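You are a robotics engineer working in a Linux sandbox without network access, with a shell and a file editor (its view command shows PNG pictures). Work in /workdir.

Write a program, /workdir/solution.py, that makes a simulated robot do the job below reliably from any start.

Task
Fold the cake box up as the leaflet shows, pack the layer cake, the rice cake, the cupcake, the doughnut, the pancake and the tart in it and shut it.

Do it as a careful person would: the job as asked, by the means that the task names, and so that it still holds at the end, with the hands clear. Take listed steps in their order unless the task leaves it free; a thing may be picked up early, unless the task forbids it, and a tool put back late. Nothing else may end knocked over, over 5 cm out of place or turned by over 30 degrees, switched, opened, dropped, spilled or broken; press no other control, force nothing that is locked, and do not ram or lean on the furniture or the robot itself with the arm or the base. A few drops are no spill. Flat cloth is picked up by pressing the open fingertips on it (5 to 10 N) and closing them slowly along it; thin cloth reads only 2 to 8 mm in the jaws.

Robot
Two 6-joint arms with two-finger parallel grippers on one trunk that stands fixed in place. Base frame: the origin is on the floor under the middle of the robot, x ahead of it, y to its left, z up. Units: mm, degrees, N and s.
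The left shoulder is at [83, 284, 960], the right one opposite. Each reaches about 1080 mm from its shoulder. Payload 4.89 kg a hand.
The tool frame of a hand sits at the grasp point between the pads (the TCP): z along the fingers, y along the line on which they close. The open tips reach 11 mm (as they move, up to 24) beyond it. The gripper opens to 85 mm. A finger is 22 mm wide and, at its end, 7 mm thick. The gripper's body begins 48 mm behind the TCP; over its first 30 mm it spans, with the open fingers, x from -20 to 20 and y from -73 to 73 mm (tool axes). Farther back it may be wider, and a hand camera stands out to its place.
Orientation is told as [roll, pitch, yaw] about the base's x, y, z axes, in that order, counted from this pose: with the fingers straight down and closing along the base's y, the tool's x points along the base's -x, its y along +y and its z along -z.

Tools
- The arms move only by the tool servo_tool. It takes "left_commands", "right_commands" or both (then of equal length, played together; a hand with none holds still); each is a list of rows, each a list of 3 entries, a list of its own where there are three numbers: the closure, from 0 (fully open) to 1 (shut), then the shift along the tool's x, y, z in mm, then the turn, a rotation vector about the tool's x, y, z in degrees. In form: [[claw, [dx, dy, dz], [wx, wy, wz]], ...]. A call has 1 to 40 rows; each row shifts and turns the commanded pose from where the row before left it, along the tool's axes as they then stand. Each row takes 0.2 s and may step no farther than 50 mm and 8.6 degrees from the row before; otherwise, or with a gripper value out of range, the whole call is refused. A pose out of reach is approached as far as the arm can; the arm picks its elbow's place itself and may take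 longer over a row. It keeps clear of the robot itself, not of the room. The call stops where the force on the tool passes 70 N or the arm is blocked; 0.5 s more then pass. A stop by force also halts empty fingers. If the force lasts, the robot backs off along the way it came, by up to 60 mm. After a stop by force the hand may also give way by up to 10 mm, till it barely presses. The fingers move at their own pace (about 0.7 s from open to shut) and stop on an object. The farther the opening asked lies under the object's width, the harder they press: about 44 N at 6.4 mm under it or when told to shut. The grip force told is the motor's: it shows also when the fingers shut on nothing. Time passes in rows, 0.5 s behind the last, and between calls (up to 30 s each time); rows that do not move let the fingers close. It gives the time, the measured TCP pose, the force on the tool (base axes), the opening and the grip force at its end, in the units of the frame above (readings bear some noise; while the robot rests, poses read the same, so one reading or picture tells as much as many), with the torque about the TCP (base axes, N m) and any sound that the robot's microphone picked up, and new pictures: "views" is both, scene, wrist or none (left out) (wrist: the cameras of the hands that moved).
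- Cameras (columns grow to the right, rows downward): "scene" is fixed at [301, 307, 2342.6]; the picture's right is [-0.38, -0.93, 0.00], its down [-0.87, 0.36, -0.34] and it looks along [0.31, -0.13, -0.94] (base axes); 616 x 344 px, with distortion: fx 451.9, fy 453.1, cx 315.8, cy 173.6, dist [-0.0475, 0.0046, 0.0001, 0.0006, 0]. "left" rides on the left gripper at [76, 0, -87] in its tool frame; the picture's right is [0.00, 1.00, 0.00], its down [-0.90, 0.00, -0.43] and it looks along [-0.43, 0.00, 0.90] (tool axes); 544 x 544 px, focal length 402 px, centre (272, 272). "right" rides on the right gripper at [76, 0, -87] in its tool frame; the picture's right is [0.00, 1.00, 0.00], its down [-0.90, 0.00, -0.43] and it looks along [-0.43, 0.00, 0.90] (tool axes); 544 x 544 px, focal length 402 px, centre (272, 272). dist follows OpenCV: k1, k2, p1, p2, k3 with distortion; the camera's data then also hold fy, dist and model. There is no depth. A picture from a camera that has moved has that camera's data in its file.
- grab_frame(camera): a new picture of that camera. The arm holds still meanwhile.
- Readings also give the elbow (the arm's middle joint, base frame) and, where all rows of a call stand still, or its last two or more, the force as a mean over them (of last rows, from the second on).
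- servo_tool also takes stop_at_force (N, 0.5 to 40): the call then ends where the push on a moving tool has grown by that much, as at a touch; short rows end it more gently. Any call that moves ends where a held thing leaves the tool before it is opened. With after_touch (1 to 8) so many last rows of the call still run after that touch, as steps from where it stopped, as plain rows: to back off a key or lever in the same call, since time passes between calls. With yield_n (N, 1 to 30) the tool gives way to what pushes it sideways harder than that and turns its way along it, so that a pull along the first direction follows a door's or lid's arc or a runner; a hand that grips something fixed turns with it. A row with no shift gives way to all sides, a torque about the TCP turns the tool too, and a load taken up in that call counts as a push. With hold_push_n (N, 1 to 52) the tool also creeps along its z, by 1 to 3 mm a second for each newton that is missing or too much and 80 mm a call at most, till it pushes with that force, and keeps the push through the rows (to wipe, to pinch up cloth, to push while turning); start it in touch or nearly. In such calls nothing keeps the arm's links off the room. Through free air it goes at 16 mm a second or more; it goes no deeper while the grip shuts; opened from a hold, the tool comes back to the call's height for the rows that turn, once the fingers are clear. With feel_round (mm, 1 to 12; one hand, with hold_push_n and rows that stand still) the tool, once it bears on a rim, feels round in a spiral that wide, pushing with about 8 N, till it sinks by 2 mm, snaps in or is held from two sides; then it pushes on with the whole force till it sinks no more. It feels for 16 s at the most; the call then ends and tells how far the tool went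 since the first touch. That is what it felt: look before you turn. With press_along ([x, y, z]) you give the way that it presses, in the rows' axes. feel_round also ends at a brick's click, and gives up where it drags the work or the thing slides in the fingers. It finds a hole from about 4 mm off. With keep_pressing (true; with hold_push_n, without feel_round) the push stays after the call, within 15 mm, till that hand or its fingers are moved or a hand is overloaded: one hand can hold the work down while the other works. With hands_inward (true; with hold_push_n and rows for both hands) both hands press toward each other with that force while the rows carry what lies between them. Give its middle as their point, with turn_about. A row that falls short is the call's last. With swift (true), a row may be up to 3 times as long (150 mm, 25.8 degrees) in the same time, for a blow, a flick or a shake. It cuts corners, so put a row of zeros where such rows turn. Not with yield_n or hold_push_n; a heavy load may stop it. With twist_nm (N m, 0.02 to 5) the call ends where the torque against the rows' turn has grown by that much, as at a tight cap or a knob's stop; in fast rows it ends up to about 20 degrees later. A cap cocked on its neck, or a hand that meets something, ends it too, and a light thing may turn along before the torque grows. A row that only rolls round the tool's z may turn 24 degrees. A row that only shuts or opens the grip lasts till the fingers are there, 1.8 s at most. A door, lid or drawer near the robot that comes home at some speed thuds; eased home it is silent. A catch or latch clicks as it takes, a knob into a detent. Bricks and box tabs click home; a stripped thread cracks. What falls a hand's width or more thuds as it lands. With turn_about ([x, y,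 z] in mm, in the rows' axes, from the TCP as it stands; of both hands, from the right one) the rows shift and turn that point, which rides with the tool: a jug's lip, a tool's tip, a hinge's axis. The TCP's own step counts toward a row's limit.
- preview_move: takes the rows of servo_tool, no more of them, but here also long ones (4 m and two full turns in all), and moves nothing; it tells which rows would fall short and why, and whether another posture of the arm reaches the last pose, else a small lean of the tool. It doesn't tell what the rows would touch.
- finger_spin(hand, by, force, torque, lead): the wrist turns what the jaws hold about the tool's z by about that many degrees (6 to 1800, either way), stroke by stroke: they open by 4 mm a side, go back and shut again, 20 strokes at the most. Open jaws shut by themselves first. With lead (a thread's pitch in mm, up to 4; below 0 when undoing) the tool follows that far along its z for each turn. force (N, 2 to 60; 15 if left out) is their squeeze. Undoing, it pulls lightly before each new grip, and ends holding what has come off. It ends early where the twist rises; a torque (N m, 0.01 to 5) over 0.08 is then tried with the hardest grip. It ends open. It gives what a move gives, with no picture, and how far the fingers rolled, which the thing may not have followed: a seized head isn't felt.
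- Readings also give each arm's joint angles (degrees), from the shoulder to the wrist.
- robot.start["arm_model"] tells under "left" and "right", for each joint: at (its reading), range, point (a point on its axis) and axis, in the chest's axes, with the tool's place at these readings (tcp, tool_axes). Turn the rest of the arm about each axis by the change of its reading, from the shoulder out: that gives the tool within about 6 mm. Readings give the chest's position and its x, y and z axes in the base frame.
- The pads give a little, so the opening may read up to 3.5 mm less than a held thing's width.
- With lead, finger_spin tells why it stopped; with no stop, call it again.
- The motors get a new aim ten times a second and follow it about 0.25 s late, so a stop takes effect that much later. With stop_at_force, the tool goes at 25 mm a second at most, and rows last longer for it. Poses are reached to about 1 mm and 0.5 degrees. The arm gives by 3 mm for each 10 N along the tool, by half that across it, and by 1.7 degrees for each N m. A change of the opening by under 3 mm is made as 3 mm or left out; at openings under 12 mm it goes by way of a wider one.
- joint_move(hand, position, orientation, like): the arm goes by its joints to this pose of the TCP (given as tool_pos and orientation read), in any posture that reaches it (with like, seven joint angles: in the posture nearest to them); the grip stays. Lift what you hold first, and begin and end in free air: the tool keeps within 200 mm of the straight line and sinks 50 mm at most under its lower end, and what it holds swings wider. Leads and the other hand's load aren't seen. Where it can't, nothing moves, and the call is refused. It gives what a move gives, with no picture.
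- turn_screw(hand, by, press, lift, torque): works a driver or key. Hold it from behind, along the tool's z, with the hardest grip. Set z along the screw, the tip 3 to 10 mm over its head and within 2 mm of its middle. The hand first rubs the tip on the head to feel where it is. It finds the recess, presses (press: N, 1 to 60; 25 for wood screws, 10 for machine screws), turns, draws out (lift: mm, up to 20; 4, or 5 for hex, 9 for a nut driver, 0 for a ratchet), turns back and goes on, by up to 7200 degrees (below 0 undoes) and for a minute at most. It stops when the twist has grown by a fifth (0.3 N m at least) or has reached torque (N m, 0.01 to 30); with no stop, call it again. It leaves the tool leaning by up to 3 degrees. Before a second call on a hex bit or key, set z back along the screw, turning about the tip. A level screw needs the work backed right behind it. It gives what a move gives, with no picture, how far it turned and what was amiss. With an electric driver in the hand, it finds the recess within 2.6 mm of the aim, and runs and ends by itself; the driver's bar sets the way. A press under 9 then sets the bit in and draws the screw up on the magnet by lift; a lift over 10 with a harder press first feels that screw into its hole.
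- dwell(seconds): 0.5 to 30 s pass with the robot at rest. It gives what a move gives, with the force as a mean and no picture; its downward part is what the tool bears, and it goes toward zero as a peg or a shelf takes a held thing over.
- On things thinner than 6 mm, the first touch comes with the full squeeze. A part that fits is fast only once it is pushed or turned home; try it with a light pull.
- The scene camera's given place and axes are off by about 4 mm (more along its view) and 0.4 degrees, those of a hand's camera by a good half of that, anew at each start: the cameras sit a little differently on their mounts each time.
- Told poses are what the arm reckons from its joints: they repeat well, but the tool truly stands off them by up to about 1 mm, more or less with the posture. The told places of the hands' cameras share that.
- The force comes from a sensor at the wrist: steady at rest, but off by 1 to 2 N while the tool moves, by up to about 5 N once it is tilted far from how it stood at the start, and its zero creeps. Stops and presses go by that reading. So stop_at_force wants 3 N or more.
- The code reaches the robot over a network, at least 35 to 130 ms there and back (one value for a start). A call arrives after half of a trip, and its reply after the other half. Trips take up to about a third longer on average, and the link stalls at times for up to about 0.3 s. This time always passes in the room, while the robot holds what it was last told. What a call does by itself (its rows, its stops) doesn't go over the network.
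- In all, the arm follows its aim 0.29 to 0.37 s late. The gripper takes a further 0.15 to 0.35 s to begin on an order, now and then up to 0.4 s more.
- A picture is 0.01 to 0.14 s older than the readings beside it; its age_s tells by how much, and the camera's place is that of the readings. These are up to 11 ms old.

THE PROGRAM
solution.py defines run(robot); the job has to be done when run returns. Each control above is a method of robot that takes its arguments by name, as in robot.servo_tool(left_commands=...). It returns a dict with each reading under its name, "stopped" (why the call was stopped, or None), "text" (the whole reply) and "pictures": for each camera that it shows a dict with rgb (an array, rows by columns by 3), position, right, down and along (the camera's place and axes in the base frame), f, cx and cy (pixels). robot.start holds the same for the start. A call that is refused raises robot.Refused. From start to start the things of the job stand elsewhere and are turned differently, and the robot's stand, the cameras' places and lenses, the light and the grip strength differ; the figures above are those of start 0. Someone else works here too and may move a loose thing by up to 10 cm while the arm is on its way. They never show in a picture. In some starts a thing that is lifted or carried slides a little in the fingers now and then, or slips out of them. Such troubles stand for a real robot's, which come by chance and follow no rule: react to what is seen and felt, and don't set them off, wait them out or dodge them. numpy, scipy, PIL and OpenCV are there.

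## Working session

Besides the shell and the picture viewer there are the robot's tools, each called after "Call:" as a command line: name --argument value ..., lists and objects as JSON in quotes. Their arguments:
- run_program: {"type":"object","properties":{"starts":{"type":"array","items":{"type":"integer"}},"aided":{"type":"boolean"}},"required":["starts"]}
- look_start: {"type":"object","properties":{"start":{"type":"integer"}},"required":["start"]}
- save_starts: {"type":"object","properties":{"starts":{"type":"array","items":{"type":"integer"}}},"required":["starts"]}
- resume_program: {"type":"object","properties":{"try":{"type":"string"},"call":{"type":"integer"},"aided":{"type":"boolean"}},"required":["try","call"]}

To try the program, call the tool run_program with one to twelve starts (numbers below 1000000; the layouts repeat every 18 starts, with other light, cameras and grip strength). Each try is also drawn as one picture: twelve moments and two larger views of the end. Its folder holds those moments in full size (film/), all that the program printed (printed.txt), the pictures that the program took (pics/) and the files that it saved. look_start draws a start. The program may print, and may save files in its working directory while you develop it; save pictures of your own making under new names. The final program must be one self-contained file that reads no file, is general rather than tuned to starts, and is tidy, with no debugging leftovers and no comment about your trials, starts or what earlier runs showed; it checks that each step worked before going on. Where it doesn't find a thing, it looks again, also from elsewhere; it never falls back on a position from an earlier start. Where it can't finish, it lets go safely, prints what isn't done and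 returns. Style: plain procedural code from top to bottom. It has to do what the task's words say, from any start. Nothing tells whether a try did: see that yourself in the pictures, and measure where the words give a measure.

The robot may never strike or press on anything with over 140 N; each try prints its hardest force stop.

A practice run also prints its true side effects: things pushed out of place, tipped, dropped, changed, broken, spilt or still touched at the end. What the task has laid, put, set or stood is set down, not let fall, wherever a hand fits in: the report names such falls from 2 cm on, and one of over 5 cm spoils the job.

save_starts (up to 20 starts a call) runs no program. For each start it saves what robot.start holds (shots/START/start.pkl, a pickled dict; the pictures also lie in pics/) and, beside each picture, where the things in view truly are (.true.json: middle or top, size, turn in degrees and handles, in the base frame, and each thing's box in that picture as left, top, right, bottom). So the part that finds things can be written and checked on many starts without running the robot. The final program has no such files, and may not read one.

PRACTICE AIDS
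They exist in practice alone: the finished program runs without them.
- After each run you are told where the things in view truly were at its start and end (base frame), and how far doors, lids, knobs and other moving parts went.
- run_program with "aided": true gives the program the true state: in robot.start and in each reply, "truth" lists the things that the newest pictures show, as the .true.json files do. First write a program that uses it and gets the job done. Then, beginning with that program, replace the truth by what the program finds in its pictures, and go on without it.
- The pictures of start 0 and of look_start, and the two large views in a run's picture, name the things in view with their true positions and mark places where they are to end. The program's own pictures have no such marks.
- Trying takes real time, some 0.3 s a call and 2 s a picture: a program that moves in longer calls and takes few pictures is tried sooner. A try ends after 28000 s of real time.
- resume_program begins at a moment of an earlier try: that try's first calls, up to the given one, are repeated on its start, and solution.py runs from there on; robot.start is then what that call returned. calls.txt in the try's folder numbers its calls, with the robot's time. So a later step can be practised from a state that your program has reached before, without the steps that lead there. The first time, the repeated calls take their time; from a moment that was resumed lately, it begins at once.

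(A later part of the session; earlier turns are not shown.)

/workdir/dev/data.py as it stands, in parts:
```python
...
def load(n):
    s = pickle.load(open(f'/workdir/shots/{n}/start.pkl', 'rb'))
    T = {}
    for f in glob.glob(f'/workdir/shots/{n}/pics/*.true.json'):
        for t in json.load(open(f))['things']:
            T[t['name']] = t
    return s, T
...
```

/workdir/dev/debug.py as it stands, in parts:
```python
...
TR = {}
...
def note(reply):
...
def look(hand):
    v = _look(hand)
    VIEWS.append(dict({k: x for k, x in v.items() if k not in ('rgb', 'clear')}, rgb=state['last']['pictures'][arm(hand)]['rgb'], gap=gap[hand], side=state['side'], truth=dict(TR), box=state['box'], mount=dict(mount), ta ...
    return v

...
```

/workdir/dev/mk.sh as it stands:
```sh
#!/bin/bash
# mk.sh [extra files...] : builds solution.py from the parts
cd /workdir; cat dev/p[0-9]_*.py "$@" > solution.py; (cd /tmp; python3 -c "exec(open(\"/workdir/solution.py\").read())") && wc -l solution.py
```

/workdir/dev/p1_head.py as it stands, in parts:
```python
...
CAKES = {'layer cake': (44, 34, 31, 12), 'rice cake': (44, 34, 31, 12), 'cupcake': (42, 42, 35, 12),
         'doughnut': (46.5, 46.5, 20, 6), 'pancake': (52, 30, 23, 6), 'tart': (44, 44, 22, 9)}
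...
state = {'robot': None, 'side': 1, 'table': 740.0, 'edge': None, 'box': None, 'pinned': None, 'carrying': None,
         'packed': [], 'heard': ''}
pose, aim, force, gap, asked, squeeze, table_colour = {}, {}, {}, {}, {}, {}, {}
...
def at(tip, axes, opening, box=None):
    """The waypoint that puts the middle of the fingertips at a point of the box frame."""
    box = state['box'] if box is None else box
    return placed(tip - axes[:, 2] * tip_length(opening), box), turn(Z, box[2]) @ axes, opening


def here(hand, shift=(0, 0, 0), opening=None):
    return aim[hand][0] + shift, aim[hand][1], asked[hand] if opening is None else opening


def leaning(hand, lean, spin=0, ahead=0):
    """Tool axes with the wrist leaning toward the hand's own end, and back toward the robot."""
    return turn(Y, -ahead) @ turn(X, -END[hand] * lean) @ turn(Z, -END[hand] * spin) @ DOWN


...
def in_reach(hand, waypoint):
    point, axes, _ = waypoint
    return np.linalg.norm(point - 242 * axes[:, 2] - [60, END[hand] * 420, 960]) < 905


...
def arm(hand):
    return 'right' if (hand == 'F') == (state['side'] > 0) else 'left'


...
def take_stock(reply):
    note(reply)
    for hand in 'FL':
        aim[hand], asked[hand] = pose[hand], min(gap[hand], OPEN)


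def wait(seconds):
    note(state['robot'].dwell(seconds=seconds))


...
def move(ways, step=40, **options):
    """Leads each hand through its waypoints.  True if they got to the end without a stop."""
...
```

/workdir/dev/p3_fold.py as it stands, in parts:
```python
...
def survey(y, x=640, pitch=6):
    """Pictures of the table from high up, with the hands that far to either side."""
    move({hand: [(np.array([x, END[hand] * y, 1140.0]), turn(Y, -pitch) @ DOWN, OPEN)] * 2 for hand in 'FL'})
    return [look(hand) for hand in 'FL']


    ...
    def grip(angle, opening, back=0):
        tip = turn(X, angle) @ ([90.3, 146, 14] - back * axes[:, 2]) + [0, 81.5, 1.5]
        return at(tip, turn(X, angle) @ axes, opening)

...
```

```bash
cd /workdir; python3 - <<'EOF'
import glob,re,collections,numpy as np
D=collections.defaultdict(list)
for f in sorted(glob.glob('runs/052_*/grip.txt')):
    for l in open(f):
        p=l.split(); 
        D[p[1]].append((float(p[-2]),float(p[-1]),'STOP' in l))
        if 'STOP' in l or float(p[-1])<0.4: print(f[9:17],l.strip())
for k,v in D.items():
    v=np.array(v,float); print(k,len(v),'end',np.percentile(v[:,0],[0,5,25,50,75,95,100]).round(1),'sq',np.percentile(v[:,1],[0,5,25,50,75,95,100]).round(1),'stops',v[:,2].sum())
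EOF
grep rice runs/052_start12/grip.txt; grep layer runs/052_start13/grip.txt
```

```text
start10/ layer B 34 45.6/0.0(1.3s) 34.4/0.0(2.0s) 31.6/0.1(2.4s STOP7) 31.6/0.0(1.3s) end -2.4 0.03
start10/ rice  B 34 45.6/0.1(1.4s) 34.7/0.0(1.9s) 36.4/2.0(1.8s STOP7) 31.6/1.2(1.3s) end -2.4 1.17
start10/ cupca D 42 53.5/0.0(1.7s) 41.2/3.7(2.3s STOP6) 39.5/0.4(2.1s) end -2.5 0.43
start10/ cupca A 42 53.5/0.0(1.3s) 43.7/0.2(2.0s) 39.5/0.2(2.4s) end -2.5 0.37
start10/ cupca B 42 53.5/0.0(1.4s) 42.8/0.0(2.1s) 40.0/0.1(2.2s) end -2.0 0.27
start10/ cupca B 42 53.5/0.1(1.4s) 42.8/0.1(2.0s) 40.0/0.5(2.2s) end -2.0 0.33
start10/ cupca C 42 54.3/0.0(1.4s) 45.1/0.0(1.9s) 39.5/0.6(2.6s) end -2.5 0.37
start10/ cupca As 42 54.3/0.0(1.4s) 44.5/0.1(1.9s) 39.5/0.0(2.6s) end -2.5 0.37
start10/ panca A 30 41.7/0.1(1.7s) 31.6/0.1(1.8s) 37.2/0.5(1.8s STOP7) 26.3/3.1(1.4s) end -3.7 3.27
start10/ panca D 30 41.7/0.0(1.5s) 37.2/0.0(1.9s STOP6) 27.7/1.9(2.0s) end -2.3 1.60
start10/ panca B 30 41.7/0.1(1.6s) 30.8/0.2(1.8s) 28.0/0.0(1.8s STOP7) 28.0/0.1(1.4s) end -2.0 0.10
start10/ tart As 44 55.7/0.1(1.4s) 45.6/0.0(2.0s) 41.7/1.6(2.0s STOP6) 41.2/0.6(1.3s) end -2.8 0.70
start10/ tart C 44 56.3/0.0(1.4s) 47.6/0.0(1.8s) 49.3/1.7(2.2s STOP7) 41.7/1.2(1.4s) end -2.3 1.13
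start12/ layer A 34 46.3/0.1(1.3s) 36.4/0.0(1.7s) 31.7/0.0(1.8s STOP6) 31.7/0.1(1.2s) end -2.3 0.10
start12/ rice  A 34 46.3/0.1(1.5s) 36.4/0.1(1.9s) 31.7/0.0(2.0s STOP6) 31.7/0.0(1.3s) end -2.3 0.03
start12/ cupca A 42 54.1/0.0(1.5s) 43.9/0.2(1.7s) 40.0/0.5(2.3s STOP7) 40.0/0.3(1.3s) end -2.0 0.30
start12/ cupca D 42 54.3/0.0(1.3s) 40.0/0.1(1.9s STOP5) 40.0/0.3(1.3s) end -2.0 0.40
start12/ cupca C 42 54.3/0.1(1.2s) 45.2/0.0(1.7s) 39.5/0.0(1.8s STOP5) 40.0/0.5(1.3s) end -2.0 0.47
start12/ dough As 46.5 58.8/0.0(1.3s) 48.9/0.1(1.8s) 43.9/0.8(2.0s STOP7) 43.9/1.0(1.2s) end -2.6 1.07
start12/ dough C 46.5 58.8/0.0(1.3s) 49.7/0.1(1.9s) 43.9/0.6(1.9s STOP7) 43.9/1.6(1.2s) end -2.6 1.27
start12/ panca C 30 41.6/0.1(1.3s) 33.5/0.1(1.9s) 27.3/0.2(1.8s STOP7) 27.3/0.0(1.3s) end -2.7 0.07
start12/ tart D 44 56.4/0.1(1.3s) 42.1/0.1(2.2s STOP6) 42.1/0.3(1.2s) end -1.9 0.27
start12/ tart C 44 56.4/0.0(1.3s) 47.3/0.0(1.7s) 41.6/0.3(1.8s STOP5) 42.1/0.8(1.3s) end -1.9 0.73
start13/ layer As 34 46.4/0.0(1.1s) 36.4/0.0(1.7s) 31.2/0.0(1.8s STOP6) 31.6/1.1(1.3s) end -2.4 0.87
start13/ layer B 34 45.6/0.2(1.3s) 34.8/0.0(1.9s) 31.6/0.1(2.1s) end -2.4 0.10
start13/ cupca C 42 54.5/0.0(1.3s) 45.2/0.1(1.9s) 39.2/0.0(2.1s STOP7) 40.0/1.5(1.4s) end -2.0 1.00
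start13/ panca As 30 41.6/0.0(1.4s) 31.6/0.1(1.7s) 27.6/0.0(2.0s STOP7) 27.6/0.0(1.3s) end -2.4 0.07
start13/ tart D 44 56.4/0.1(1.3s) 50.8/0.0(1.7s STOP6) 40.0/2.1(1.3s) end -4.0 1.70
start3/g layer As 34 45.6/0.1(1.4s) 35.5/0.0(1.8s) 31.2/0.1(1.7s STOP5) 31.7/0.9(1.4s) end -2.3 0.80
start3/g cupca B 42 54.4/0.1(1.4s) 42.4/0.0(2.0s) 41.9/1.3(1.7s STOP6) 40.3/0.7(2.1s) end -1.7 0.73
start3/g cupca B 42 54.4/0.1(1.4s) 42.4/0.1(2.0s) 41.3/2.7(1.8s STOP7) 38.7/1.7(1.4s) end -3.3 1.47
start3/g dough A 46.5 58.9/0.2(1.3s) 48.8/0.1(2.1s) 42.4/1.7(2.0s STOP6) 42.4/1.5(1.4s) end -4.1 1.33
start3/g dough D 46.5 57.9/0.1(1.5s) 44.5/0.4(1.8s STOP5) 44.5/1.4(3.0s) end -2.0 1.57
start3/g dough As 46.5 58.9/0.0(1.6s) 48.8/0.0(2.0s) 44.5/0.7(2.1s STOP6) 44.5/1.2(1.4s) end -2.0 1.30
start3/g panca C 30 41.6/0.0(1.4s) 33.6/0.0(1.8s) 27.5/0.1(2.0s STOP7) 28.0/0.6(1.4s) end -2.0 0.53
start3/g panca B 30 41.9/0.0(1.4s) 30.7/0.1(2.0s) 27.5/0.2(1.9s STOP7) 28.0/0.9(1.3s) end -2.0 0.73
start3/g panca D 30 41.6/0.1(1.4s) 27.5/0.1(2.1s STOP6) 28.0/1.5(1.4s) end -2.0 0.93
start4/g layer A 34 45.6/0.1(1.2s) 35.6/0.0(1.9s) 32.4/0.1(2.0s STOP7) 32.0/1.1(1.2s) end -1.6 1.13
start4/g layer A 34 45.6/0.0(1.3s) 36.4/0.2(1.7s) 32.0/0.4(1.8s STOP5) 32.0/1.3(1.3s) end -2.0 1.33
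start4/g rice  C 34 45.6/0.1(1.2s) 37.6/0.0(1.9s) 32.4/0.7(1.9s STOP6) 32.4/1.2(1.3s) end -2.0 0.83
start4/g rice  D 34 45.6/0.0(1.2s) 34.5/0.1(2.0s STOP6) 32.0/1.1(1.2s) end -2.0 0.87
start4/g rice  D 34 45.6/0.0(1.3s) 33.1/0.0(2.0s STOP6) 32.0/1.0(1.8s) end -2.0 0.83
start4/g cupca B 42 54.0/0.1(1.1s) 42.4/0.4(1.8s) 41.6/3.6(1.4s STOP4) 40.0/1.1(1.3s) end -2.0 1.13
start4/g cupca A 42 53.6/0.1(1.4s) 43.6/0.0(1.9s) 40.0/1.2(2.0s STOP6) 40.0/1.1(1.3s) end -2.0 0.93
start4/g cupca As 42 53.6/0.0(1.1s) 43.6/0.1(1.7s) 40.0/0.6(2.0s STOP6) 40.0/0.7(1.2s) end -2.0 0.80
start4/g cupca C 42 53.6/0.0(1.3s) 45.6/0.1(1.8s) 41.2/2.5(1.9s STOP5) 39.3/2.1(1.3s) end -2.7 1.57
start4/g cupca A 42 54.3/0.2(1.3s) 44.5/0.0(1.9s) 40.0/0.8(1.9s STOP6) 40.0/0.6(1.4s) end -2.0 0.67
start4/g cupca B 42 53.6/0.0(1.3s) 42.4/0.5(1.8s) 40.0/0.8(2.0s STOP7) 40.0/0.5(1.3s) end -2.0 0.93
start4/g cupca D 42 53.6/0.0(1.3s) 40.4/1.6(2.0s STOP6) 40.0/0.6(1.3s) end -2.0 1.03
start4/g dough As 46.5 58.8/0.1(1.3s) 48.8/0.0(1.8s) 44.5/0.1(2.1s STOP6) 44.9/1.6(2.0s) end -2.0 1.23
start4/g dough A 46.5 58.8/0.0(1.2s) 48.8/0.1(1.9s) 44.5/0.1(2.1s STOP6) 44.9/1.0(1.3s) end -1.6 0.87
start4/g dough D 46.5 58.8/0.0(1.3s) 44.5/0.0(2.0s STOP7) 44.9/1.0(1.2s) end -1.6 1.17
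start4/g panca D 30 41.6/0.1(1.1s) 27.2/0.0(2.1s STOP6) 27.6/0.0(1.2s) end -2.4 0.47
start4/g panca D 30 41.6/0.0(1.3s) 27.9/0.3(2.5s) end -2.1 0.33
start4/g tart As 44 55.6/0.1(1.5s) 45.6/0.1(1.8s) 42.4/0.7(2.1s STOP6) 42.0/0.7(1.2s) end -2.0 0.57
start4/g tart B 44 55.6/0.1(1.3s) 44.5/0.1(2.0s) 48.4/1.3(1.6s STOP6) 41.6/0.8(1.2s) end -2.4 1.03
start4/g tart C 44 55.6/0.1(1.3s) 47.6/0.0(1.8s) 42.4/0.9(2.1s STOP6) 42.0/0.5(1.3s) end -2.0 0.37
start4/g tart D 44 56.4/0.0(1.2s) 42.4/0.6(2.2s STOP6) 42.0/1.0(1.2s) end -2.0 0.80
start7/g layer B 34 45.6/0.1(1.3s) 34.6/0.1(1.8s) 31.2/0.1(2.1s STOP7) 31.5/0.9(1.3s) end -2.5 0.93
start7/g rice  A 34 46.4/0.0(1.3s) 36.5/0.0(2.0s) 31.2/0.1(2.1s STOP7) 31.5/1.0(1.3s) end -2.5 0.93
start7/g rice  D 34 46.0/0.1(1.3s) 31.2/0.4(2.6s) end -2.8 0.30
start7/g rice  B 34 45.6/0.1(1.4s) 35.0/0.0(1.9s) 31.9/0.1(2.1s) end -2.1 0.13
start7/g dough D 46.5 58.9/0.1(1.4s) 43.7/0.2(2.0s STOP7) 44.1/0.1(1.3s) end -2.4 0.57
start7/g panca C 30 42.6/0.1(1.4s) 33.1/0.0(1.7s) 27.7/0.0(1.8s STOP6) 27.7/0.1(1.3s) end -2.3 0.17
D 56 end [-4.1 -3.9 -3.2 -2.7 -2.1 -1.9 -1.6] sq [0.3 0.4 0.9 1.2 1.6 1.8 2.5] stops 14.0
C 59 end [-4.9 -3.7 -3.2 -2.5 -2.3 -2.  -1.9] sq [0.1 0.4 0.8 1.2 1.5 2.3 3.2] stops 11.0
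As 58 end [-4.9 -3.7 -2.8 -2.5 -2.4 -2.  -2. ] sq [0.1 0.6 0.9 1.2 1.4 1.7 3.6] stops 9.0
B 56 end [-4.1 -3.6 -3.  -2.4 -2.1 -2.  -1.7] sq [0.  0.1 0.8 1.1 1.5 1.9 2.8] stops 10.0
A 56 end [-4.2 -3.8 -3.2 -2.5 -2.3 -2.  -1.6] sq [0.  0.4 0.9 1.2 1.4 2.1 3.3] stops 11.0
rice  D 34 46.3/0.0(1.3s) 30.7/1.7(2.6s) end -3.3 1.47
rice  As 34 46.0/0.0(1.3s) 35.9/0.1(1.9s) 31.2/1.0(2.4s) end -2.8 1.43
rice  A 34 46.3/0.1(1.5s) 36.4/0.1(1.9s) 31.7/0.0(2.0s STOP6) 31.7/0.0(1.3s) end -2.3 0.03
layer As 34 46.4/0.0(1.1s) 36.4/0.0(1.7s) 31.2/0.0(1.8s STOP6) 31.6/1.1(1.3s) end -2.4 0.87
layer C 34 45.6/0.0(1.5s) 37.6/0.0(1.9s) 31.6/0.2(2.5s) end -2.4 0.47
layer B 34 45.6/0.2(1.3s) 34.8/0.0(1.9s) 31.6/0.1(2.1s) end -2.4 0.10
```

```bash
cd /workdir
cat > dev/exp_grip3.py <<'EOF'

def resumed(robot):
    state['robot'] = robot
    take_stock(robot.start)
    state['box'] = np.zeros(3)
    for y in (380, 520):
        survey(y, 660)
    out = open('grip.txt', 'w')
    rng = np.random.default_rng(int(abs(robot.start['left_tool_pos'][0]) * 10) + 1)
    def raw(hand, opening, shifts):
        c = float(1 - opening / 85.3)
        if isinstance(shifts, int): shifts = [[0, 0, 0]] * shifts
        r = note(robot.servo_tool(**{arm(hand) + '_commands': [[c, s, [0, 0, 0]] for s in shifts]}, views='none'))
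        asked[hand] = opening
        row = re.search(r'stopped in row (\d+)', r['text'])
        return '%.1f/%.1f%s' % (gap[hand], squeeze[hand], 'STOP' + (row.group(1) if row else '') if r['stopped'] else '')
    for name in CAKES:
        t = TR[name]; c = np.array(t['centre'], float); hand = 'L' if c[1] > 0 else 'F'
        across = CAKES[name][1]
        above = lambda z, opening=across + 16: at(np.array([0, 0, z]), axes, opening, frame)
        frame = np.array([c[0], c[1], (t['yaw'] + 90) % 180 - 90]); axes = leaning(hand, 0, 0, 0)
        if not in_reach(hand, above(85)): continue
        h = 10 + CAKES[name][3]
        fresh, dent = True, 0
        for squash in [*rng.permutation([1.1, 1.6, 2.1]), *rng.permutation([1.1, 1.6, 2.1]), *rng.permutation([1.1, 1.6, 2.1])]:
            if fresh:
                take_stock(robot.dwell(seconds=0.5))
                move({hand: [above(130)] * 2}); look(hand)
                t = TR[name]; c = np.array(t['centre'], float)
                if t['tilt'] > 20: break
                frame = np.array([c[0], c[1] + 1, (t['yaw'] + 91.5) % 180 - 90])
                move({hand: [above(60)]})
            take_stock(robot.dwell(seconds=0.5))
            move({hand: [above(h, across + 3)] * 4}, step=15)
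            w = across - dent - squash
            line = [raw(hand, w, 8)]
            if 'STOP' in line[-1]: line.append(raw(hand, w, 5))
            sq = [squeeze[hand]]
            wait(0.5); sq.append(squeeze[hand])
            line += ['|', raw(hand, w, [[0, 0, -6], [0, 0, -6], [30, 0, 0], [30, 0, 0], [-30, 0, 0], [-30, 0, 0], [0, 30, 0], [0, -30, 0], [0, 0, 0], [0, 0, 0]] if max(sq) > 0.25 else [[0, 0, -6]] * 2)]
            air = [squeeze[hand]]
            for i in range(3):
                wait(0.5); air.append(squeeze[hand])
            take_stock(state['last'])
            fresh = 'STOP' in line[-1] or np.mean(air) < 0.2
            print(name[:5], squash, across, dent, *line, 'end %.1f %.2f %.2f' % (gap[hand] - across + dent, np.mean(sq), np.mean(air)), file=out, flush=True)
            asked[hand] = w
            if 'STOP' in line[-1] and np.mean(air) < 0.2: move({hand: [here(hand, 40 * Z, w)]})
            else: move({hand: [above(h, w)] * 2}, step=6)
            raw(hand, across + 12, 2)
            if np.mean(sq) < 0.2 and squash > 1.2: dent += 1
        take_stock(robot.dwell(seconds=0.5))
        move({hand: [above(60, across + 14), above(170)]}, step=20)
EOF
dev/mk.sh dev/debug.py dev/exp_grip3.py
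```

```text
1249 solution.py
```

Call:
run_program --starts '[10,12,7,4,0,1]' --aided true

```text
start 10: the program ran to its end; ended at 903 s after 591 calls; force stops 0; side effects: none; picture: runs/053_start10/film.png
truly, at the start (base frame, mm): cake box middle [794.0, 93.0, 741.0], turned 23.0 degrees; layer cake middle [949.0, 456.0, 765.0], turned 67.0 degrees; cake box inside top [794.0, 95.0, 743.0], turned 23.0 degrees; rice cake middle [774.0, -281.0, 765.0], turned -84.0 degrees; cupcake middle [878.0, 502.0, 767.0], turned 55.0 degrees; doughnut middle [859.0, -287.0, 760.0], turned -96.0 degrees; pancake middle [806.0, 548.0, 761.0], turned 70.0 degrees; tart middle [943.0, -293.0, 761.0], turned -81.0 degrees; cake box lid middle [713.0, 283.0, 741.0], turned to -0.0 degrees (shut 90.0, open 0.0); cake box lid flap middle [676.0, 371.0, 741.0], turned to 0.0 degrees (shut 90.0, open 0.0); cake box left lid wing middle [610.0, 243.0, 741.0], turned to 0.0 degrees (shut 90.0, open 0.0); cake box back wall middle [753.0, 191.0, 741.0], turned to -0.0 degrees (shut 90.0, open 0.0); cake box right lid wing middle [814.0, 329.0, 741.0], turned to 0.0 degrees (shut 90.0, open 0.0); cake box left back ear middle [642.0, 143.0, 741.0], turned to 0.0 degrees (shut 90.0, open 0.0); cake box right back ear middle [864.0, 237.0, 741.0], turned to 0.0 degrees (shut 90.0, open 0.0); cake box left side middle [683.0, 46.0, 741.0], turned to 0.0 degrees (shut 90.0, open 0.0)
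truly, at the end (base frame, mm): cake box middle [794.0, 93.0, 741.0], turned 23.0 degrees; layer cake middle [949.0, 459.0, 765.0], turned 68.0 degrees; cake box inside top [794.0, 95.0, 743.0], turned 23.0 degrees; rice cake middle [774.0, -281.0, 765.0], turned -81.0 degrees; cupcake middle [877.0, 502.0, 767.0], turned 51.0 degrees; doughnut middle [857.0, -288.0, 760.0], turned -95.0 degrees; pancake middle [806.0, 551.0, 761.0], turned 71.0 degrees; tart middle [943.0, -292.0, 761.0], turned -83.0 degrees; leaf board middle [858.0, -287.0, 745.0], turned -91.0 degrees; leaf board middle [878.0, 502.0, 745.0], turned 60.0 degrees; cake box right lid wing middle [814.0, 329.0, 741.0], turned to 0.0 degrees (shut 90.0, open 0.0); cake box lid flap middle [676.0, 371.0, 741.0], turned to 0.0 degrees (shut 90.0, open 0.0); cake box inner wall middle [857.0, -54.0, 741.0], turned to -0.0 degrees (shut 90.0, open 0.0); cake box wall top middle [846.0, -29.0, 741.0], turned to -0.0 degrees (shut 90.0, open 0.0); cake box lid middle [713.0, 283.0, 741.0], turned to -0.0 degrees (shut 90.0, open 0.0); cake box front wall middle [836.0, -4.0, 741.0], turned to -0.0 degrees (shut 90.0, open 0.0)
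truly, parts that move: cake box lid turns from 90 (shut) to 0 (open) degrees: -0 at the start, -0 to -0 on the way, -0 at the end; cake box lid flap turns from 90 (shut) to 0 (open) degrees: 0 at the start, 0 to 0 on the way, 0 at the end; cake box left lid wing turns from 90 (shut) to 0 (open) degrees: 0 at the start, 0 to 0 on the way, 0 at the end; cake box back wall turns from 90 (shut) to 0 (open) degrees: -0 at the start, -0 to -0 on the way, -0 at the end; cake box right lid wing turns from 90 (shut) to 0 (open) degrees: 0 at the start, 0 to 0 on the way, 0 at the end; cake box left back ear turns from 90 (shut) to 0 (open) degrees: 0 at the start, 0 to 0 on the way, 0 at the end; cake box right back ear turns from 90 (shut) to 0 (open) degrees: 0 at the start, 0 to 0 on the way, 0 at the end; cake box left side turns from 90 (shut) to 0 (open) degrees: 0 at the start, 0 to 0 on the way, 0 at the end

start 12: the program ran to its end; ended at 891 s after 616 calls; force stops 0; side effects: none; picture: runs/053_start12/film.png
truly, at the start (base frame, mm): cake box middle [768.0, 37.0, 741.0], turned -179.0 degrees; layer cake middle [779.0, 330.0, 765.0], turned -80.0 degrees; cake box inside top [769.0, 36.0, 743.0], turned -179.0 degrees; rice cake middle [744.0, -498.0, 765.0], turned -107.0 degrees; cupcake middle [864.0, 330.0, 767.0], turned -92.0 degrees; doughnut middle [820.0, -536.0, 760.0], turned -119.0 degrees; pancake middle [950.0, 330.0, 761.0], turned -77.0 degrees; tart middle [897.0, -573.0, 761.0], turned -104.0 degrees; cake box right front ear middle [645.0, 142.0, 741.0], turned to -0.0 degrees (shut 90.0, open 0.0); cake box wall top middle [765.0, 171.0, 741.0], turned to -0.0 degrees (shut 90.0, open 0.0); cake box front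 wall middle [766.0, 143.0, 741.0], turned to -0.0 degrees (shut 90.0, open 0.0); cake box inner wall middle [765.0, 197.0, 741.0], turned to 0.0 degrees (shut 90.0, open 0.0); cake box right side middle [648.0, 35.0, 741.0], turned to 0.0 degrees (shut 90.0, open 0.0); cake box lid flap middle [776.0, -265.0, 741.0], turned to 0.0 degrees (shut 90.0, open 0.0); cake box right back ear middle [651.0, -71.0, 741.0], turned to 0.0 degrees (shut 90.0, open 0.0); cake box left front ear middle [886.0, 148.0, 741.0], turned to -0.0 degrees (shut 90.0, open 0.0)
truly, at the end (base frame, mm): cake box middle [768.0, 37.0, 741.0], turned -179.0 degrees; layer cake middle [778.0, 331.0, 765.0], turned -75.0 degrees; rice cake middle [749.0, -471.0, 765.0], turned -99.0 degrees; cupcake middle [864.0, 334.0, 767.0], turned -98.0 degrees; doughnut middle [823.0, -526.0, 760.0], turned -145.0 degrees; pancake middle [949.0, 329.0, 761.0], turned -75.0 degrees; tart middle [897.0, -574.0, 761.0], turned -104.0 degrees; leaf board middle [820.0, -536.0, 745.0], turned -114.0 degrees; leaf board middle [864.0, 330.0, 745.0], turned -87.0 degrees; market basket middle [1150.0, 370.0, 795.0], turned -95.0 degrees; cake box left front ear middle [886.0, 148.0, 741.0], turned to -0.0 degrees (shut 90.0, open 0.0); cake box inner wall middle [765.0, 197.0, 741.0], turned to 0.0 degrees (shut 90.0, open 0.0); cake box wall top middle [765.0, 171.0, 741.0], turned to -0.0 degrees (shut 90.0, open 0.0); cake box front wall middle [766.0, 143.0, 741.0], turned to -0.0 degrees (shut 90.0, open 0.0); cake box left side middle [889.0, 40.0, 741.0], turned to 0.0 degrees (shut 90.0, open 0.0); cake box lid flap middle [776.0, -265.0, 741.0], turned to 0.0 degrees (shut 90.0, open 0.0)
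truly, parts that move: cake box right front ear turns from 90 (shut) to 0 (open) degrees: -0 at the start, -0 to -0 on the way, -0 at the end; cake box wall top turns from 90 (shut) to 0 (open) degrees: -0 at the start, -0 to -0 on the way, -0 at the end; cake box front wall turns from 90 (shut) to 0 (open) degrees: -0 at the start, -0 to -0 on the way, -0 at the end; cake box inner wall turns from 90 (shut) to 0 (open) degrees: 0 at the start, 0 to 0 on the way, 0 at the end; cake box right side turns from 90 (shut) to 0 (open) degrees: 0 at the start, 0 to 0 on the way, 0 at the end; cake box lid flap turns from 90 (shut) to 0 (open) degrees: 0 at the start, 0 to 0 on the way, 0 at the end; cake box right back ear turns from 90 (shut) to 0 (open) degrees: 0 at the start, 0 to 0 on the way, 0 at the end; cake box left front ear turns from 90 (shut) to 0 (open) degrees: -0 at the start, -0 to -0 on the way, -0 at the end

start 7: the program ran to its end; ended at 884 s after 603 calls; force stops 0; side effects: kuih rice broken; picture: runs/053_start7/film.png
truly, at the start (base frame, mm): cake box middle [763.0, 57.0, 741.0], turned -159.0 degrees; layer cake middle [757.0, 322.0, 765.0], turned 11.0 degrees; cake box inside top [764.0, 56.0, 743.0], turned -159.0 degrees; rice cake middle [911.0, -385.0, 765.0], turned 157.0 degrees; cupcake middle [755.0, 407.0, 767.0], turned -1.0 degrees; doughnut middle [864.0, -457.0, 760.0], turned 145.0 degrees; pancake middle [752.0, 493.0, 761.0], turned 14.0 degrees; tart middle [818.0, -528.0, 761.0], turned 160.0 degrees; leaf board middle [755.0, 407.0, 745.0], turned 4.0 degrees; cake box inner wall middle [706.0, 207.0, 741.0], turned to 0.0 degrees (shut 90.0, open 0.0); cake box wall top middle [716.0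, 182.0, 741.0], turned to -0.0 degrees (shut 90.0, open 0.0); cake box front wall middle [725.0, 156.0, 741.0], turned to -0.0 degrees (shut 90.0, open 0.0); cake box left front ear middle [837.0, 200.0, 741.0], turned to -0.0 degrees (shut 90.0, open 0.0); cake box right front ear middle [612.0, 114.0, 741.0], turned to -0.0 degrees (shut 90.0, open 0.0); cake box right lid wing middle [735.0, -178.0, 741.0], turned to 0.0 degrees (shut 90.0, open 0.0); cake box right back ear middle [688.0, -84.0, 741.0], turned to 0.0 degrees (shut 90.0, open 0.0)
truly, at the end (base frame, mm): cake box middle [763.0, 57.0, 741.0], turned -159.0 degrees; layer cake middle [757.0, 323.0, 765.0], turned 12.0 degrees; cake box inside top [764.0, 56.0, 743.0], turned -159.0 degrees; rice cake middle [915.0, -403.0, 763.0], turned 146.0 degrees; cupcake middle [750.0, 408.0, 767.0], turned 0.0 degrees; doughnut middle [874.0, -456.0, 760.0], turned 147.0 degrees; pancake middle [752.0, 497.0, 761.0], turned 22.0 degrees; tart middle [818.0, -527.0, 761.0], turned 160.0 degrees; leaf board middle [864.0, -456.0, 745.0], turned 150.0 degrees; leaf board middle [755.0, 407.0, 745.0], turned 4.0 degrees; cake box inner wall middle [706.0, 207.0, 741.0], turned to 0.0 degrees (shut 90.0, open 0.0); cake box lid flap middle [871.0, -225.0, 741.0], turned to 0.0 degrees (shut 90.0, open 0.0); cake box left front ear middle [837.0, 200.0, 741.0], turned to -0.0 degrees (shut 90.0, open 0.0); cake box wall top middle [716.0, 182.0, 741.0], turned to -0.0 degrees (shut 90.0, open 0.0); cake box front wall middle [725.0, 156.0, 741.0], turned to -0.0 degrees (shut 90.0, open 0.0); cake box right lid wing middle [735.0, -178.0, 741.0], turned to 0.0 degrees (shut 90.0, open 0.0)
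truly, parts that move: cake box inner wall turns from 90 (shut) to 0 (open) degrees: 0 at the start, 0 to 0 on the way, 0 at the end; cake box wall top turns from 90 (shut) to 0 (open) degrees: -0 at the start, -0 to -0 on the way, -0 at the end; cake box front wall turns from 90 (shut) to 0 (open) degrees: -0 at the start, -0 to -0 on the way, -0 at the end; cake box left front ear turns from 90 (shut) to 0 (open) degrees: -0 at the start, -0 to -0 on the way, -0 at the end; cake box right front ear turns from 90 (shut) to 0 (open) degrees: -0 at the start, -0 to -0 on the way, -0 at the end; cake box right lid wing turns from 90 (shut) to 0 (open) degrees: 0 at the start, 0 to 0 on the way, 0 at the end; cake box right back ear turns from 90 (shut) to 0 (open) degrees: 0 at the start, 0 to 0 on the way, 0 at the end; cake box left side turns from 90 (shut) to 0 (open) degrees: 0 at the start, 0 to 0 on the way, 0 at the end

start 4: the program ran to its end; ended at 881 s after 611 calls; force stops 0; side effects: none; picture: runs/053_start4/film.png
truly, at the start (base frame, mm): cake box middle [738.0, 53.0, 741.0], turned 171.0 degrees; layer cake middle [756.0, 562.0, 765.0], turned -133.0 degrees; cake box inside top [737.0, 51.0, 743.0], turned 171.0 degrees; rice cake middle [827.0, -518.0, 765.0], turned 7.0 degrees; cupcake middle [807.0, 494.0, 767.0], turned -145.0 degrees; doughnut middle [831.0, -433.0, 760.0], turned -5.0 degrees; pancake middle [858.0, 426.0, 761.0], turned -130.0 degrees; tart middle [834.0, -348.0, 761.0], turned 10.0 degrees; cake box right front ear middle [635.0, 177.0, 741.0], turned to -0.0 degrees (shut 90.0, open 0.0); cake box right lid wing middle [596.0, -137.0, 741.0], turned to 0.0 degrees (shut 90.0, open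 0.0); cake box lid flap middle [690.0, -246.0, 741.0], turned to 0.0 degrees (shut 90.0, open 0.0); cake box inner wall middle [763.0, 211.0, 741.0], turned to -0.0 degrees (shut 90.0, open 0.0); cake box wall top middle [758.0, 184.0, 741.0], turned to -0.0 degrees (shut 90.0, open 0.0); cake box lid middle [705.0, -151.0, 741.0], turned to -0.0 degrees (shut 90.0, open 0.0); cake box front wall middle [754.0, 157.0, 741.0], turned to -0.0 degrees (shut 90.0, open 0.0); cake box right side middle [619.0, 71.0, 741.0], turned to 0.0 degrees (shut 90.0, open 0.0)
truly, at the end (base frame, mm): cake box middle [738.0, 53.0, 741.0], turned 171.0 degrees; layer cake middle [755.0, 561.0, 765.0], turned -131.0 degrees; cake box inside top [737.0, 51.0, 743.0], turned 171.0 degrees; rice cake middle [826.0, -517.0, 765.0], turned 9.0 degrees; cupcake middle [808.0, 496.0, 767.0], turned -143.0 degrees; doughnut middle [836.0, -432.0, 760.0], turned -1.0 degrees; pancake middle [859.0, 429.0, 761.0], turned -125.0 degrees; tart middle [836.0, -346.0, 761.0], turned 10.0 degrees; leaf board middle [831.0, -433.0, 745.0], turned 0.0 degrees; leaf board middle [807.0, 494.0, 745.0], turned -140.0 degrees; cake box lid flap middle [690.0, -246.0, 741.0], turned to 0.0 degrees (shut 90.0, open 0.0); cake box left lid wing middle [814.0, -172.0, 741.0], turned to 0.0 degrees (shut 90.0, open 0.0); cake box lid middle [705.0, -151.0, 741.0], turned to -0.0 degrees (shut 90.0, open 0.0); cake box inner wall middle [763.0, 211.0, 741.0], turned to -0.0 degrees (shut 90.0, open 0.0); cake box wall top middle [758.0, 184.0, 741.0], turned to -0.0 degrees (shut 90.0, open 0.0); market basket middle [1150.0, 470.0, 795.0], turned -95.0 degrees
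truly, parts that move: cake box right front ear turns from 90 (shut) to 0 (open) degrees: -0 at the start, -0 to -0 on the way, -0 at the end; cake box right lid wing turns from 90 (shut) to 0 (open) degrees: 0 at the start, 0 to 0 on the way, 0 at the end; cake box lid flap turns from 90 (shut) to 0 (open) degrees: 0 at the start, 0 to 0 on the way, 0 at the end; cake box inner wall turns from 90 (shut) to 0 (open) degrees: -0 at the start, -0 to -0 on the way, -0 at the end; cake box wall top turns from 90 (shut) to 0 (open) degrees: -0 at the start, -0 to -0 on the way, -0 at the end; cake box lid turns from 90 (shut) to 0 (open) degrees: -0 at the start, -0 to -0 on the way, -0 at the end; cake box front wall turns from 90 (shut) to 0 (open) degrees: -0 at the start, -0 to -0 on the way, -0 at the end; cake box right side turns from 90 (shut) to 0 (open) degrees: 0 at the start, 0 to 0 on the way, 0 at the end

start 0: the program ran to its end; ended at 886 s after 596 calls; force stops 0; side effects: none; picture: runs/053_start0/film.png
truly, at the start (base frame, mm): cake box middle [842.0, 8.0, 741.0], turned 17.0 degrees; layer cake middle [879.0, 631.0, 765.0], turned 155.0 degrees; cake box inside top [841.0, 10.0, 743.0], turned 17.0 degrees; rice cake middle [758.0, -331.0, 765.0], turned -52.0 degrees; cupcake middle [831.0, 561.0, 767.0], turned 143.0 degrees; doughnut middle [833.0, -290.0, 760.0], turned -64.0 degrees; pancake middle [782.0, 491.0, 761.0], turned 158.0 degrees; tart middle [908.0, -250.0, 761.0], turned -49.0 degrees; cake box lid flap middle [751.0, 297.0, 741.0], turned to 0.0 degrees (shut 90.0, open 0.0); cake box left lid wing middle [674.0, 175.0, 741.0], turned to 0.0 degrees (shut 90.0, open 0.0); cake box lid middle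 [780.0, 205.0, 741.0], turned to 0.0 degrees (shut 90.0, open 0.0); leaf board middle [831.0, 561.0, 745.0], turned 148.0 degrees; cake box right lid wing middle [885.0, 241.0, 741.0], turned to 0.0 degrees (shut 90.0, open 0.0); cake box left back ear middle [695.0, 72.0, 741.0], turned to 0.0 degrees (shut 90.0, open 0.0); cake box back wall middle [810.0, 109.0, 741.0], turned to -0.0 degrees (shut 90.0, open 0.0)
truly, at the end (base frame, mm): cake box middle [842.0, 8.0, 741.0], turned 17.0 degrees; layer cake middle [882.0, 630.0, 765.0], turned 156.0 degrees; cake box inside top [841.0, 10.0, 743.0], turned 17.0 degrees; rice cake middle [760.0, -333.0, 765.0], turned -50.0 degrees; cupcake middle [833.0, 560.0, 767.0], turned 138.0 degrees; doughnut middle [835.0, -290.0, 760.0], turned -59.0 degrees; pancake middle [779.0, 492.0, 761.0], turned 159.0 degrees; tart middle [910.0, -250.0, 761.0], turned -49.0 degrees; leaf board middle [833.0, -290.0, 745.0], turned -59.0 degrees; leaf board middle [831.0, 561.0, 745.0], turned 148.0 degrees; cake box inner wall middle [890.0, -145.0, 741.0], turned to 0.0 degrees (shut 90.0, open 0.0); cake box wall top middle [882.0, -119.0, 741.0], turned to -0.0 degrees (shut 90.0, open 0.0); cake box front wall middle [873.0, -93.0, 741.0], turned to -0.0 degrees (shut 90.0, open 0.0); cake box left front ear middle [759.0, -130.0, 741.0], turned to -0.0 degrees (shut 90.0, open 0.0); cake box lid flap middle [751.0, 297.0, 741.0], turned to 0.0 degrees (shut 90.0, open 0.0); cake box right front ear middle [989.0, -58.0, 741.0], turned to -0.0 degrees (shut 90.0, open 0.0)
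truly, parts that move: cake box lid flap turns from 90 (shut) to 0 (open) degrees: 0 at the start, 0 to 0 on the way, 0 at the end; cake box left lid wing turns from 90 (shut) to 0 (open) degrees: 0 at the start, 0 to 0 on the way, 0 at the end; cake box lid turns from 90 (shut) to 0 (open) degrees: 0 at the start, 0 to 0 on the way, 0 at the end; cake box right lid wing turns from 90 (shut) to 0 (open) degrees: 0 at the start, 0 to 0 on the way, 0 at the end; cake box left back ear turns from 90 (shut) to 0 (open) degrees: 0 at the start, 0 to 0 on the way, 0 at the end; cake box back wall turns from 90 (shut) to 0 (open) degrees: -0 at the start, -0 to -0 on the way, -0 at the end; cake box left front ear turns from 90 (shut) to 0 (open) degrees: -0 at the start, -0 to -0 on the way, -0 at the end; cake box inner wall turns from 90 (shut) to 0 (open) degrees: 0 at the start, 0 to 0 on the way, 0 at the end

start 1: the program ran to its end; ended at 751 s after 507 calls; force stops 0; side effects: none; picture: runs/053_start1/film.png
truly, at the start (base frame, mm): cake box middle [784.0, 136.0, 741.0], turned 169.0 degrees; layer cake middle [862.0, 413.0, 765.0], turned 65.0 degrees; cake box inside top [783.0, 134.0, 743.0], turned 169.0 degrees; rice cake middle [798.0, -318.0, 765.0], turned -73.0 degrees; cupcake middle [792.0, 461.0, 767.0], turned 53.0 degrees; doughnut middle [882.0, -307.0, 760.0], turned -85.0 degrees; pancake middle [722.0, 510.0, 761.0], turned 68.0 degrees; tart middle [967.0, -296.0, 761.0], turned -70.0 degrees; cake box right front ear middle [685.0, 264.0, 741.0], turned to -0.0 degrees (shut 90.0, open 0.0); cake box right side middle [665.0, 158.0, 741.0], turned to 0.0 degrees (shut 90.0, open 0.0); cake box inner wall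 middle [813.0, 293.0, 741.0], turned to 0.0 degrees (shut 90.0, open 0.0); cake box wall top middle [808.0, 267.0, 741.0], turned to -0.0 degrees (shut 90.0, open 0.0); cake box front wall middle [803.0, 240.0, 741.0], turned to -0.0 degrees (shut 90.0, open 0.0); leaf board middle [792.0, 461.0, 745.0], turned 58.0 degrees; cake box right back ear middle [646.0, 55.0, 741.0], turned to 0.0 degrees (shut 90.0, open 0.0); cake box lid flap middle [729.0, -161.0, 741.0], turned to 0.0 degrees (shut 90.0, open 0.0)
truly, at the end (base frame, mm): cake box middle [784.0, 136.0, 741.0], turned 169.0 degrees; layer cake middle [874.0, 444.0, 765.0], turned 75.0 degrees; cake box inside top [783.0, 134.0, 743.0], turned 169.0 degrees; rice cake middle [799.0, -319.0, 765.0], turned -72.0 degrees; cupcake middle [791.0, 460.0, 767.0], turned 52.0 degrees; doughnut middle [883.0, -307.0, 760.0], turned -83.0 degrees; pancake middle [724.0, 510.0, 761.0], turned 71.0 degrees; tart middle [967.0, -296.0, 761.0], turned -70.0 degrees; leaf board middle [882.0, -307.0, 745.0], turned -80.0 degrees; leaf board middle [792.0, 461.0, 745.0], turned 58.0 degrees; cake box lid flap middle [729.0, -161.0, 741.0], turned to 0.0 degrees (shut 90.0, open 0.0); cake box left lid wing middle [854.0, -90.0, 741.0], turned to 0.0 degrees (shut 90.0, open 0.0); cake box inner wall middle [813.0, 293.0, 741.0], turned to 0.0 degrees (shut 90.0, open 0.0); cake box right front ear middle [685.0, 264.0, 741.0], turned to -0.0 degrees (shut 90.0, open 0.0); cake box wall top middle [808.0, 267.0, 741.0], turned to -0.0 degrees (shut 90.0, open 0.0); cake box lid middle [746.0, -67.0, 741.0], turned to 0.0 degrees (shut 90.0, open 0.0)
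truly, parts that move: cake box right front ear turns from 90 (shut) to 0 (open) degrees: -0 at the start, -0 to -0 on the way, -0 at the end; cake box right side turns from 90 (shut) to 0 (open) degrees: 0 at the start, 0 to 0 on the way, 0 at the end; cake box inner wall turns from 90 (shut) to 0 (open) degrees: 0 at the start, 0 to 0 on the way, 0 at the end; cake box wall top turns from 90 (shut) to 0 (open) degrees: -0 at the start, -0 to -0 on the way, -0 at the end; cake box front wall turns from 90 (shut) to 0 (open) degrees: -0 at the start, -0 to -0 on the way, -0 at the end; cake box right back ear turns from 90 (shut) to 0 (open) degrees: 0 at the start, 0 to 0 on the way, 0 at the end; cake box lid flap turns from 90 (shut) to 0 (open) degrees: 0 at the start, 0 to 0 on the way, 0 at the end; cake box left front ear turns from 90 (shut) to 0 (open) degrees: -0 at the start, -0 to -0 on the way, -0 at the end
```

```bash
cd /workdir && python3 - <<'EOF'
import glob,re,collections,numpy as np
D=collections.defaultdict(list)
for f in sorted(glob.glob('runs/053_*/grip.txt')):
    for l in open(f):
        p=l.split(); a,b=l.split('|')
        D[p[1]].append((float(p[-3]),float(p[-2]),float(p[-1]),'STOP' in a,'STOP' in b, float(p[-1])<0.2))
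        if 'STOP' in b or float(p[-1])<0.2: print(f[14:16],l.strip())
for k,v in sorted(D.items()):
    v=np.array(v,float); print(k,len(v),'end',np.percentile(v[:,0],[0,5,50,95,100]).round(1),'sq',np.percentile(v[:,1],[5,25,50,75,95]).round(1),'air',np.percentile(v[:,2],[5,25,50,75,95]).round(1),'stops',v[:,3].sum(),v[:,4].sum(),'empty',v[:,5].sum())
EOF
grep rice runs/053_start7/grip.txt
```

```text
0/ dough 1.1 46.5 0 45.7/0.1 | 45.7/0.0 end -0.8 0.10 0.03
0/ dough 1.6 46.5 0 45.4/0.0 | 45.4/0.0 end -1.1 0.05 0.05
0/ tart 1.1 44 0 42.8/0.0 | 42.8/0.0 end -1.2 0.10 0.03
0/ tart 1.1 44 0 42.8/0.0 | 42.8/0.1 end -1.2 0.00 0.10
1/ layer 1.1 34 0 33.1/0.0 | 33.1/0.1 end -0.9 0.05 0.08
1/ layer 1.6 34 0 32.4/0.1 | 32.4/0.2 end -1.6 0.05 0.08
1/ panca 1.1 30 0 29.2/0.2 | 29.2/0.1 end -0.8 0.10 0.08
1/ panca 1.1 30 0 29.2/0.1 | 29.2/0.0 end -0.8 0.10 0.05
10 rice  1.1 34 0 32.8/0.0 | 32.8/0.1 end -1.2 0.00 0.03
10 rice  1.6 34 0 32.8/0.0 | 32.8/0.1 end -1.2 0.05 0.12
12 layer 1.6 34 0 32.5/0.1STOP5 32.5/0.0 | 32.5/0.1 end -1.5 0.10 0.08
12 layer 1.1 34 1 32.5/0.1 | 32.5/0.1 end -0.5 0.05 0.05
12 layer 1.1 34 1 32.0/0.2 | 32.0/0.1 end -1.0 0.10 0.10
12 rice  1.6 34 0 32.5/0.1STOP8 32.5/0.1 | 32.5/0.1 end -1.5 0.05 0.08
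12 rice  2.1 34 1 31.2/0.2 | 31.2/0.1 end -1.8 0.35 0.05
12 rice  1.6 34 1 31.2/0.1 | 31.2/0.1 end -1.8 0.10 0.03
12 rice  1.1 34 2 31.7/0.4 | 31.2/0.0 end -0.8 0.45 0.05
12 dough 1.1 46.5 0 45.5/0.1 | 45.5/0.0 end -1.0 0.10 0.03
4/ dough 2.1 46.5 0 44.9/0.0STOP5 45.2/0.8 | 52.8/1.5STOP2 end -1.6 4.50 2.88
4/ dough 1.1 46.5 0 45.6/0.2 | 45.6/0.0 end -0.9 0.10 0.10
4/ panca 1.1 30 0 29.2/0.0 | 29.2/0.0 end -0.8 0.00 0.03
4/ panca 1.1 30 0 29.2/0.3 | 29.2/0.2 end -0.8 0.20 0.08
7/ panca 1.6 30 0 28.5/0.0STOP5 28.5/0.0 | 28.5/0.0 end -1.5 0.00 0.03
7/ panca 1.1 30 1 28.1/0.0 | 28.1/0.0 end -0.9 0.00 0.05
7/ panca 1.1 30 1 28.1/0.0 | 28.1/0.1 end -0.9 0.00 0.08
1.1 105 end [-2.9 -1.4 -0.9 -0.3  0.1] sq [0.  0.3 0.6 1.  1.2] air [0.  0.4 0.7 0.9 1.2] stops 8.0 0.0 empty 16.0
1.6 105 end [-3.4 -2.8 -1.5 -0.9 -0.8] sq [0.1 0.6 0.9 1.2 1.9] air [0.1 0.6 0.9 1.  1.9] stops 14.0 0.0 empty 7.0
2.1 105 end [-4.  -3.4 -2.  -1.3 -1.1] sq [0.4 1.  1.2 1.5 2. ] air [0.4 0.8 1.  1.4 1.9] stops 14.0 1.0 empty 1.0
rice  1.1 34 0 35.0/2.4 | 33.1/0.7 end -0.9 2.80 0.20
rice  1.6 34 0 32.3/0.8 | 32.3/1.0 end -1.7 0.70 1.12
rice  2.1 34 0 31.5/2.0 | 31.5/1.8 end -2.5 2.00 1.93
rice  1.1 34 0 33.4/1.2 | 33.4/1.1 end -0.6 0.95 0.85
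rice  2.1 34 0 31.9/1.0 | 31.9/1.2 end -2.1 1.20 1.05
rice  1.6 34 0 32.3/1.5 | 32.3/0.8 end -1.7 1.10 1.00
rice  2.1 34 0 31.2/2.0 | 31.2/2.1 end -2.8 1.80 1.93
rice  1.1 34 0 33.4/1.2 | 33.4/0.2 end -0.6 0.85 0.82
rice  1.6 34 0 31.2/2.1 | 31.2/1.6 end -2.8 2.10 1.93
```

```bash
cd /workdir && python3 - <<'EOF'
import pickle,numpy as np
for run,name in (('053_start7','rice cake'),('051_start12','rice cake'),('051_start10','pancake'),('053_start12','rice cake')):
    V=pickle.load(open('runs/%s/views.pkl'%run,'rb')); last=None
    print(run)
    for i,v in enumerate(V):
        t=v['truth'].get(name)
        if t:
            s=(t['centre'],t['size'],t['yaw'],t['tilt'])
            if s!=last: print('  ',i,s)
            last=s
EOF
grep dough runs/053_start7/grip.txt | head -3; grep dough runs/053_start4/grip.txt
```

```text
053_start7
   0 ([911.0, -385.0, 765.0], [44.0, 34.0, 31.0], 157.0, 0)
   6 ([902.0, -410.0, 763.0], [44.0, 34.0, 31.0], 157.0, 0)
   7 ([906.0, -411.0, 763.0], [44.0, 34.0, 31.0], 158.0, 0)
   9 ([915.0, -403.0, 763.0], [44.0, 34.0, 31.0], 146.0, 0)
051_start12
   0 ([744.0, -498.0, 765.0], [44.0, 34.0, 31.0], -107.0, 0)
   44 ([744.0, -498.0, 765.0], [44.0, 34.0, 31.0], -108.0, 0)
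   49 ([742.0, -497.0, 765.0], [44.0, 34.0, 31.0], -108.0, 0)
   54 ([740.0, -497.0, 765.0], [44.0, 34.0, 31.0], -108.0, 0)
   59 ([740.0, -496.0, 765.0], [44.0, 34.0, 31.0], -107.0, 0)
   64 ([738.0, -496.0, 765.0], [44.0, 34.0, 31.0], -106.0, 0)
051_start10
   0 ([806.0, 548.0, 761.0], [52.0, 30.0, 23.0], 70.0, 0)
   61 ([805.0, 548.0, 761.0], [52.0, 30.0, 23.0], 72.0, 0)
   66 ([804.0, 548.0, 761.0], [52.0, 30.0, 23.0], 73.0, 0)
   71 ([802.0, 549.0, 761.0], [52.0, 30.0, 23.0], 75.0, 0)
   76 ([802.0, 549.0, 761.0], [52.0, 30.0, 23.0], 78.0, 0)
   81 ([802.0, 549.0, 761.0], [52.0, 30.0, 23.0], 81.0, 0)
053_start12
   0 ([744.0, -498.0, 765.0], [44.0, 34.0, 31.0], -107.0, 0)
   8 ([743.0, -499.0, 765.0], [44.0, 34.0, 31.0], -106.0, 0)
   9 ([749.0, -478.0, 765.0], [44.0, 34.0, 31.0], -105.0, 0)
   10 ([749.0, -479.0, 765.0], [44.0, 34.0, 31.0], -103.0, 0)
   11 ([750.0, -471.0, 765.0], [44.0, 34.0, 31.0], -101.0, 0)
   12 ([749.0, -471.0, 765.0], [44.0, 34.0, 31.0], -99.0, 0)
dough 2.1 46.5 0 44.5/1.4 | 44.5/1.2 end -2.0 1.50 1.27
dough 1.1 46.5 0 45.6/0.3 | 45.6/1.0 end -0.9 0.30 0.85
dough 1.6 46.5 0 45.2/1.1 | 45.2/1.6 end -1.3 1.05 1.20
dough 1.1 46.5 0 45.6/0.6 | 45.6/0.6 end -0.9 0.90 0.72
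dough 1.6 46.5 0 45.2/1.9 | 45.2/1.9 end -0.9 1.90 1.80
dough 2.1 46.5 0 44.9/1.3 | 44.9/1.8 end -1.6 1.65 1.78
dough 2.1 46.5 0 44.9/0.0STOP5 45.2/0.8 | 52.8/1.5STOP2 end -1.6 4.50 2.88
dough 1.1 46.5 0 45.6/0.7 | 45.6/0.7 end -0.9 0.70 0.60
dough 1.6 46.5 0 45.2/1.0 | 45.2/0.7 end -1.3 1.00 0.92
dough 1.6 46.5 0 45.6/0.6 | 45.6/0.6 end -0.9 0.65 0.95
dough 1.1 46.5 0 45.6/0.2 | 45.6/0.0 end -0.9 0.10 0.10
dough 2.1 46.5 0 44.5/0.0STOP7 45.2/0.5 | 43.9/0.8 end -2.6 1.65 0.40
```

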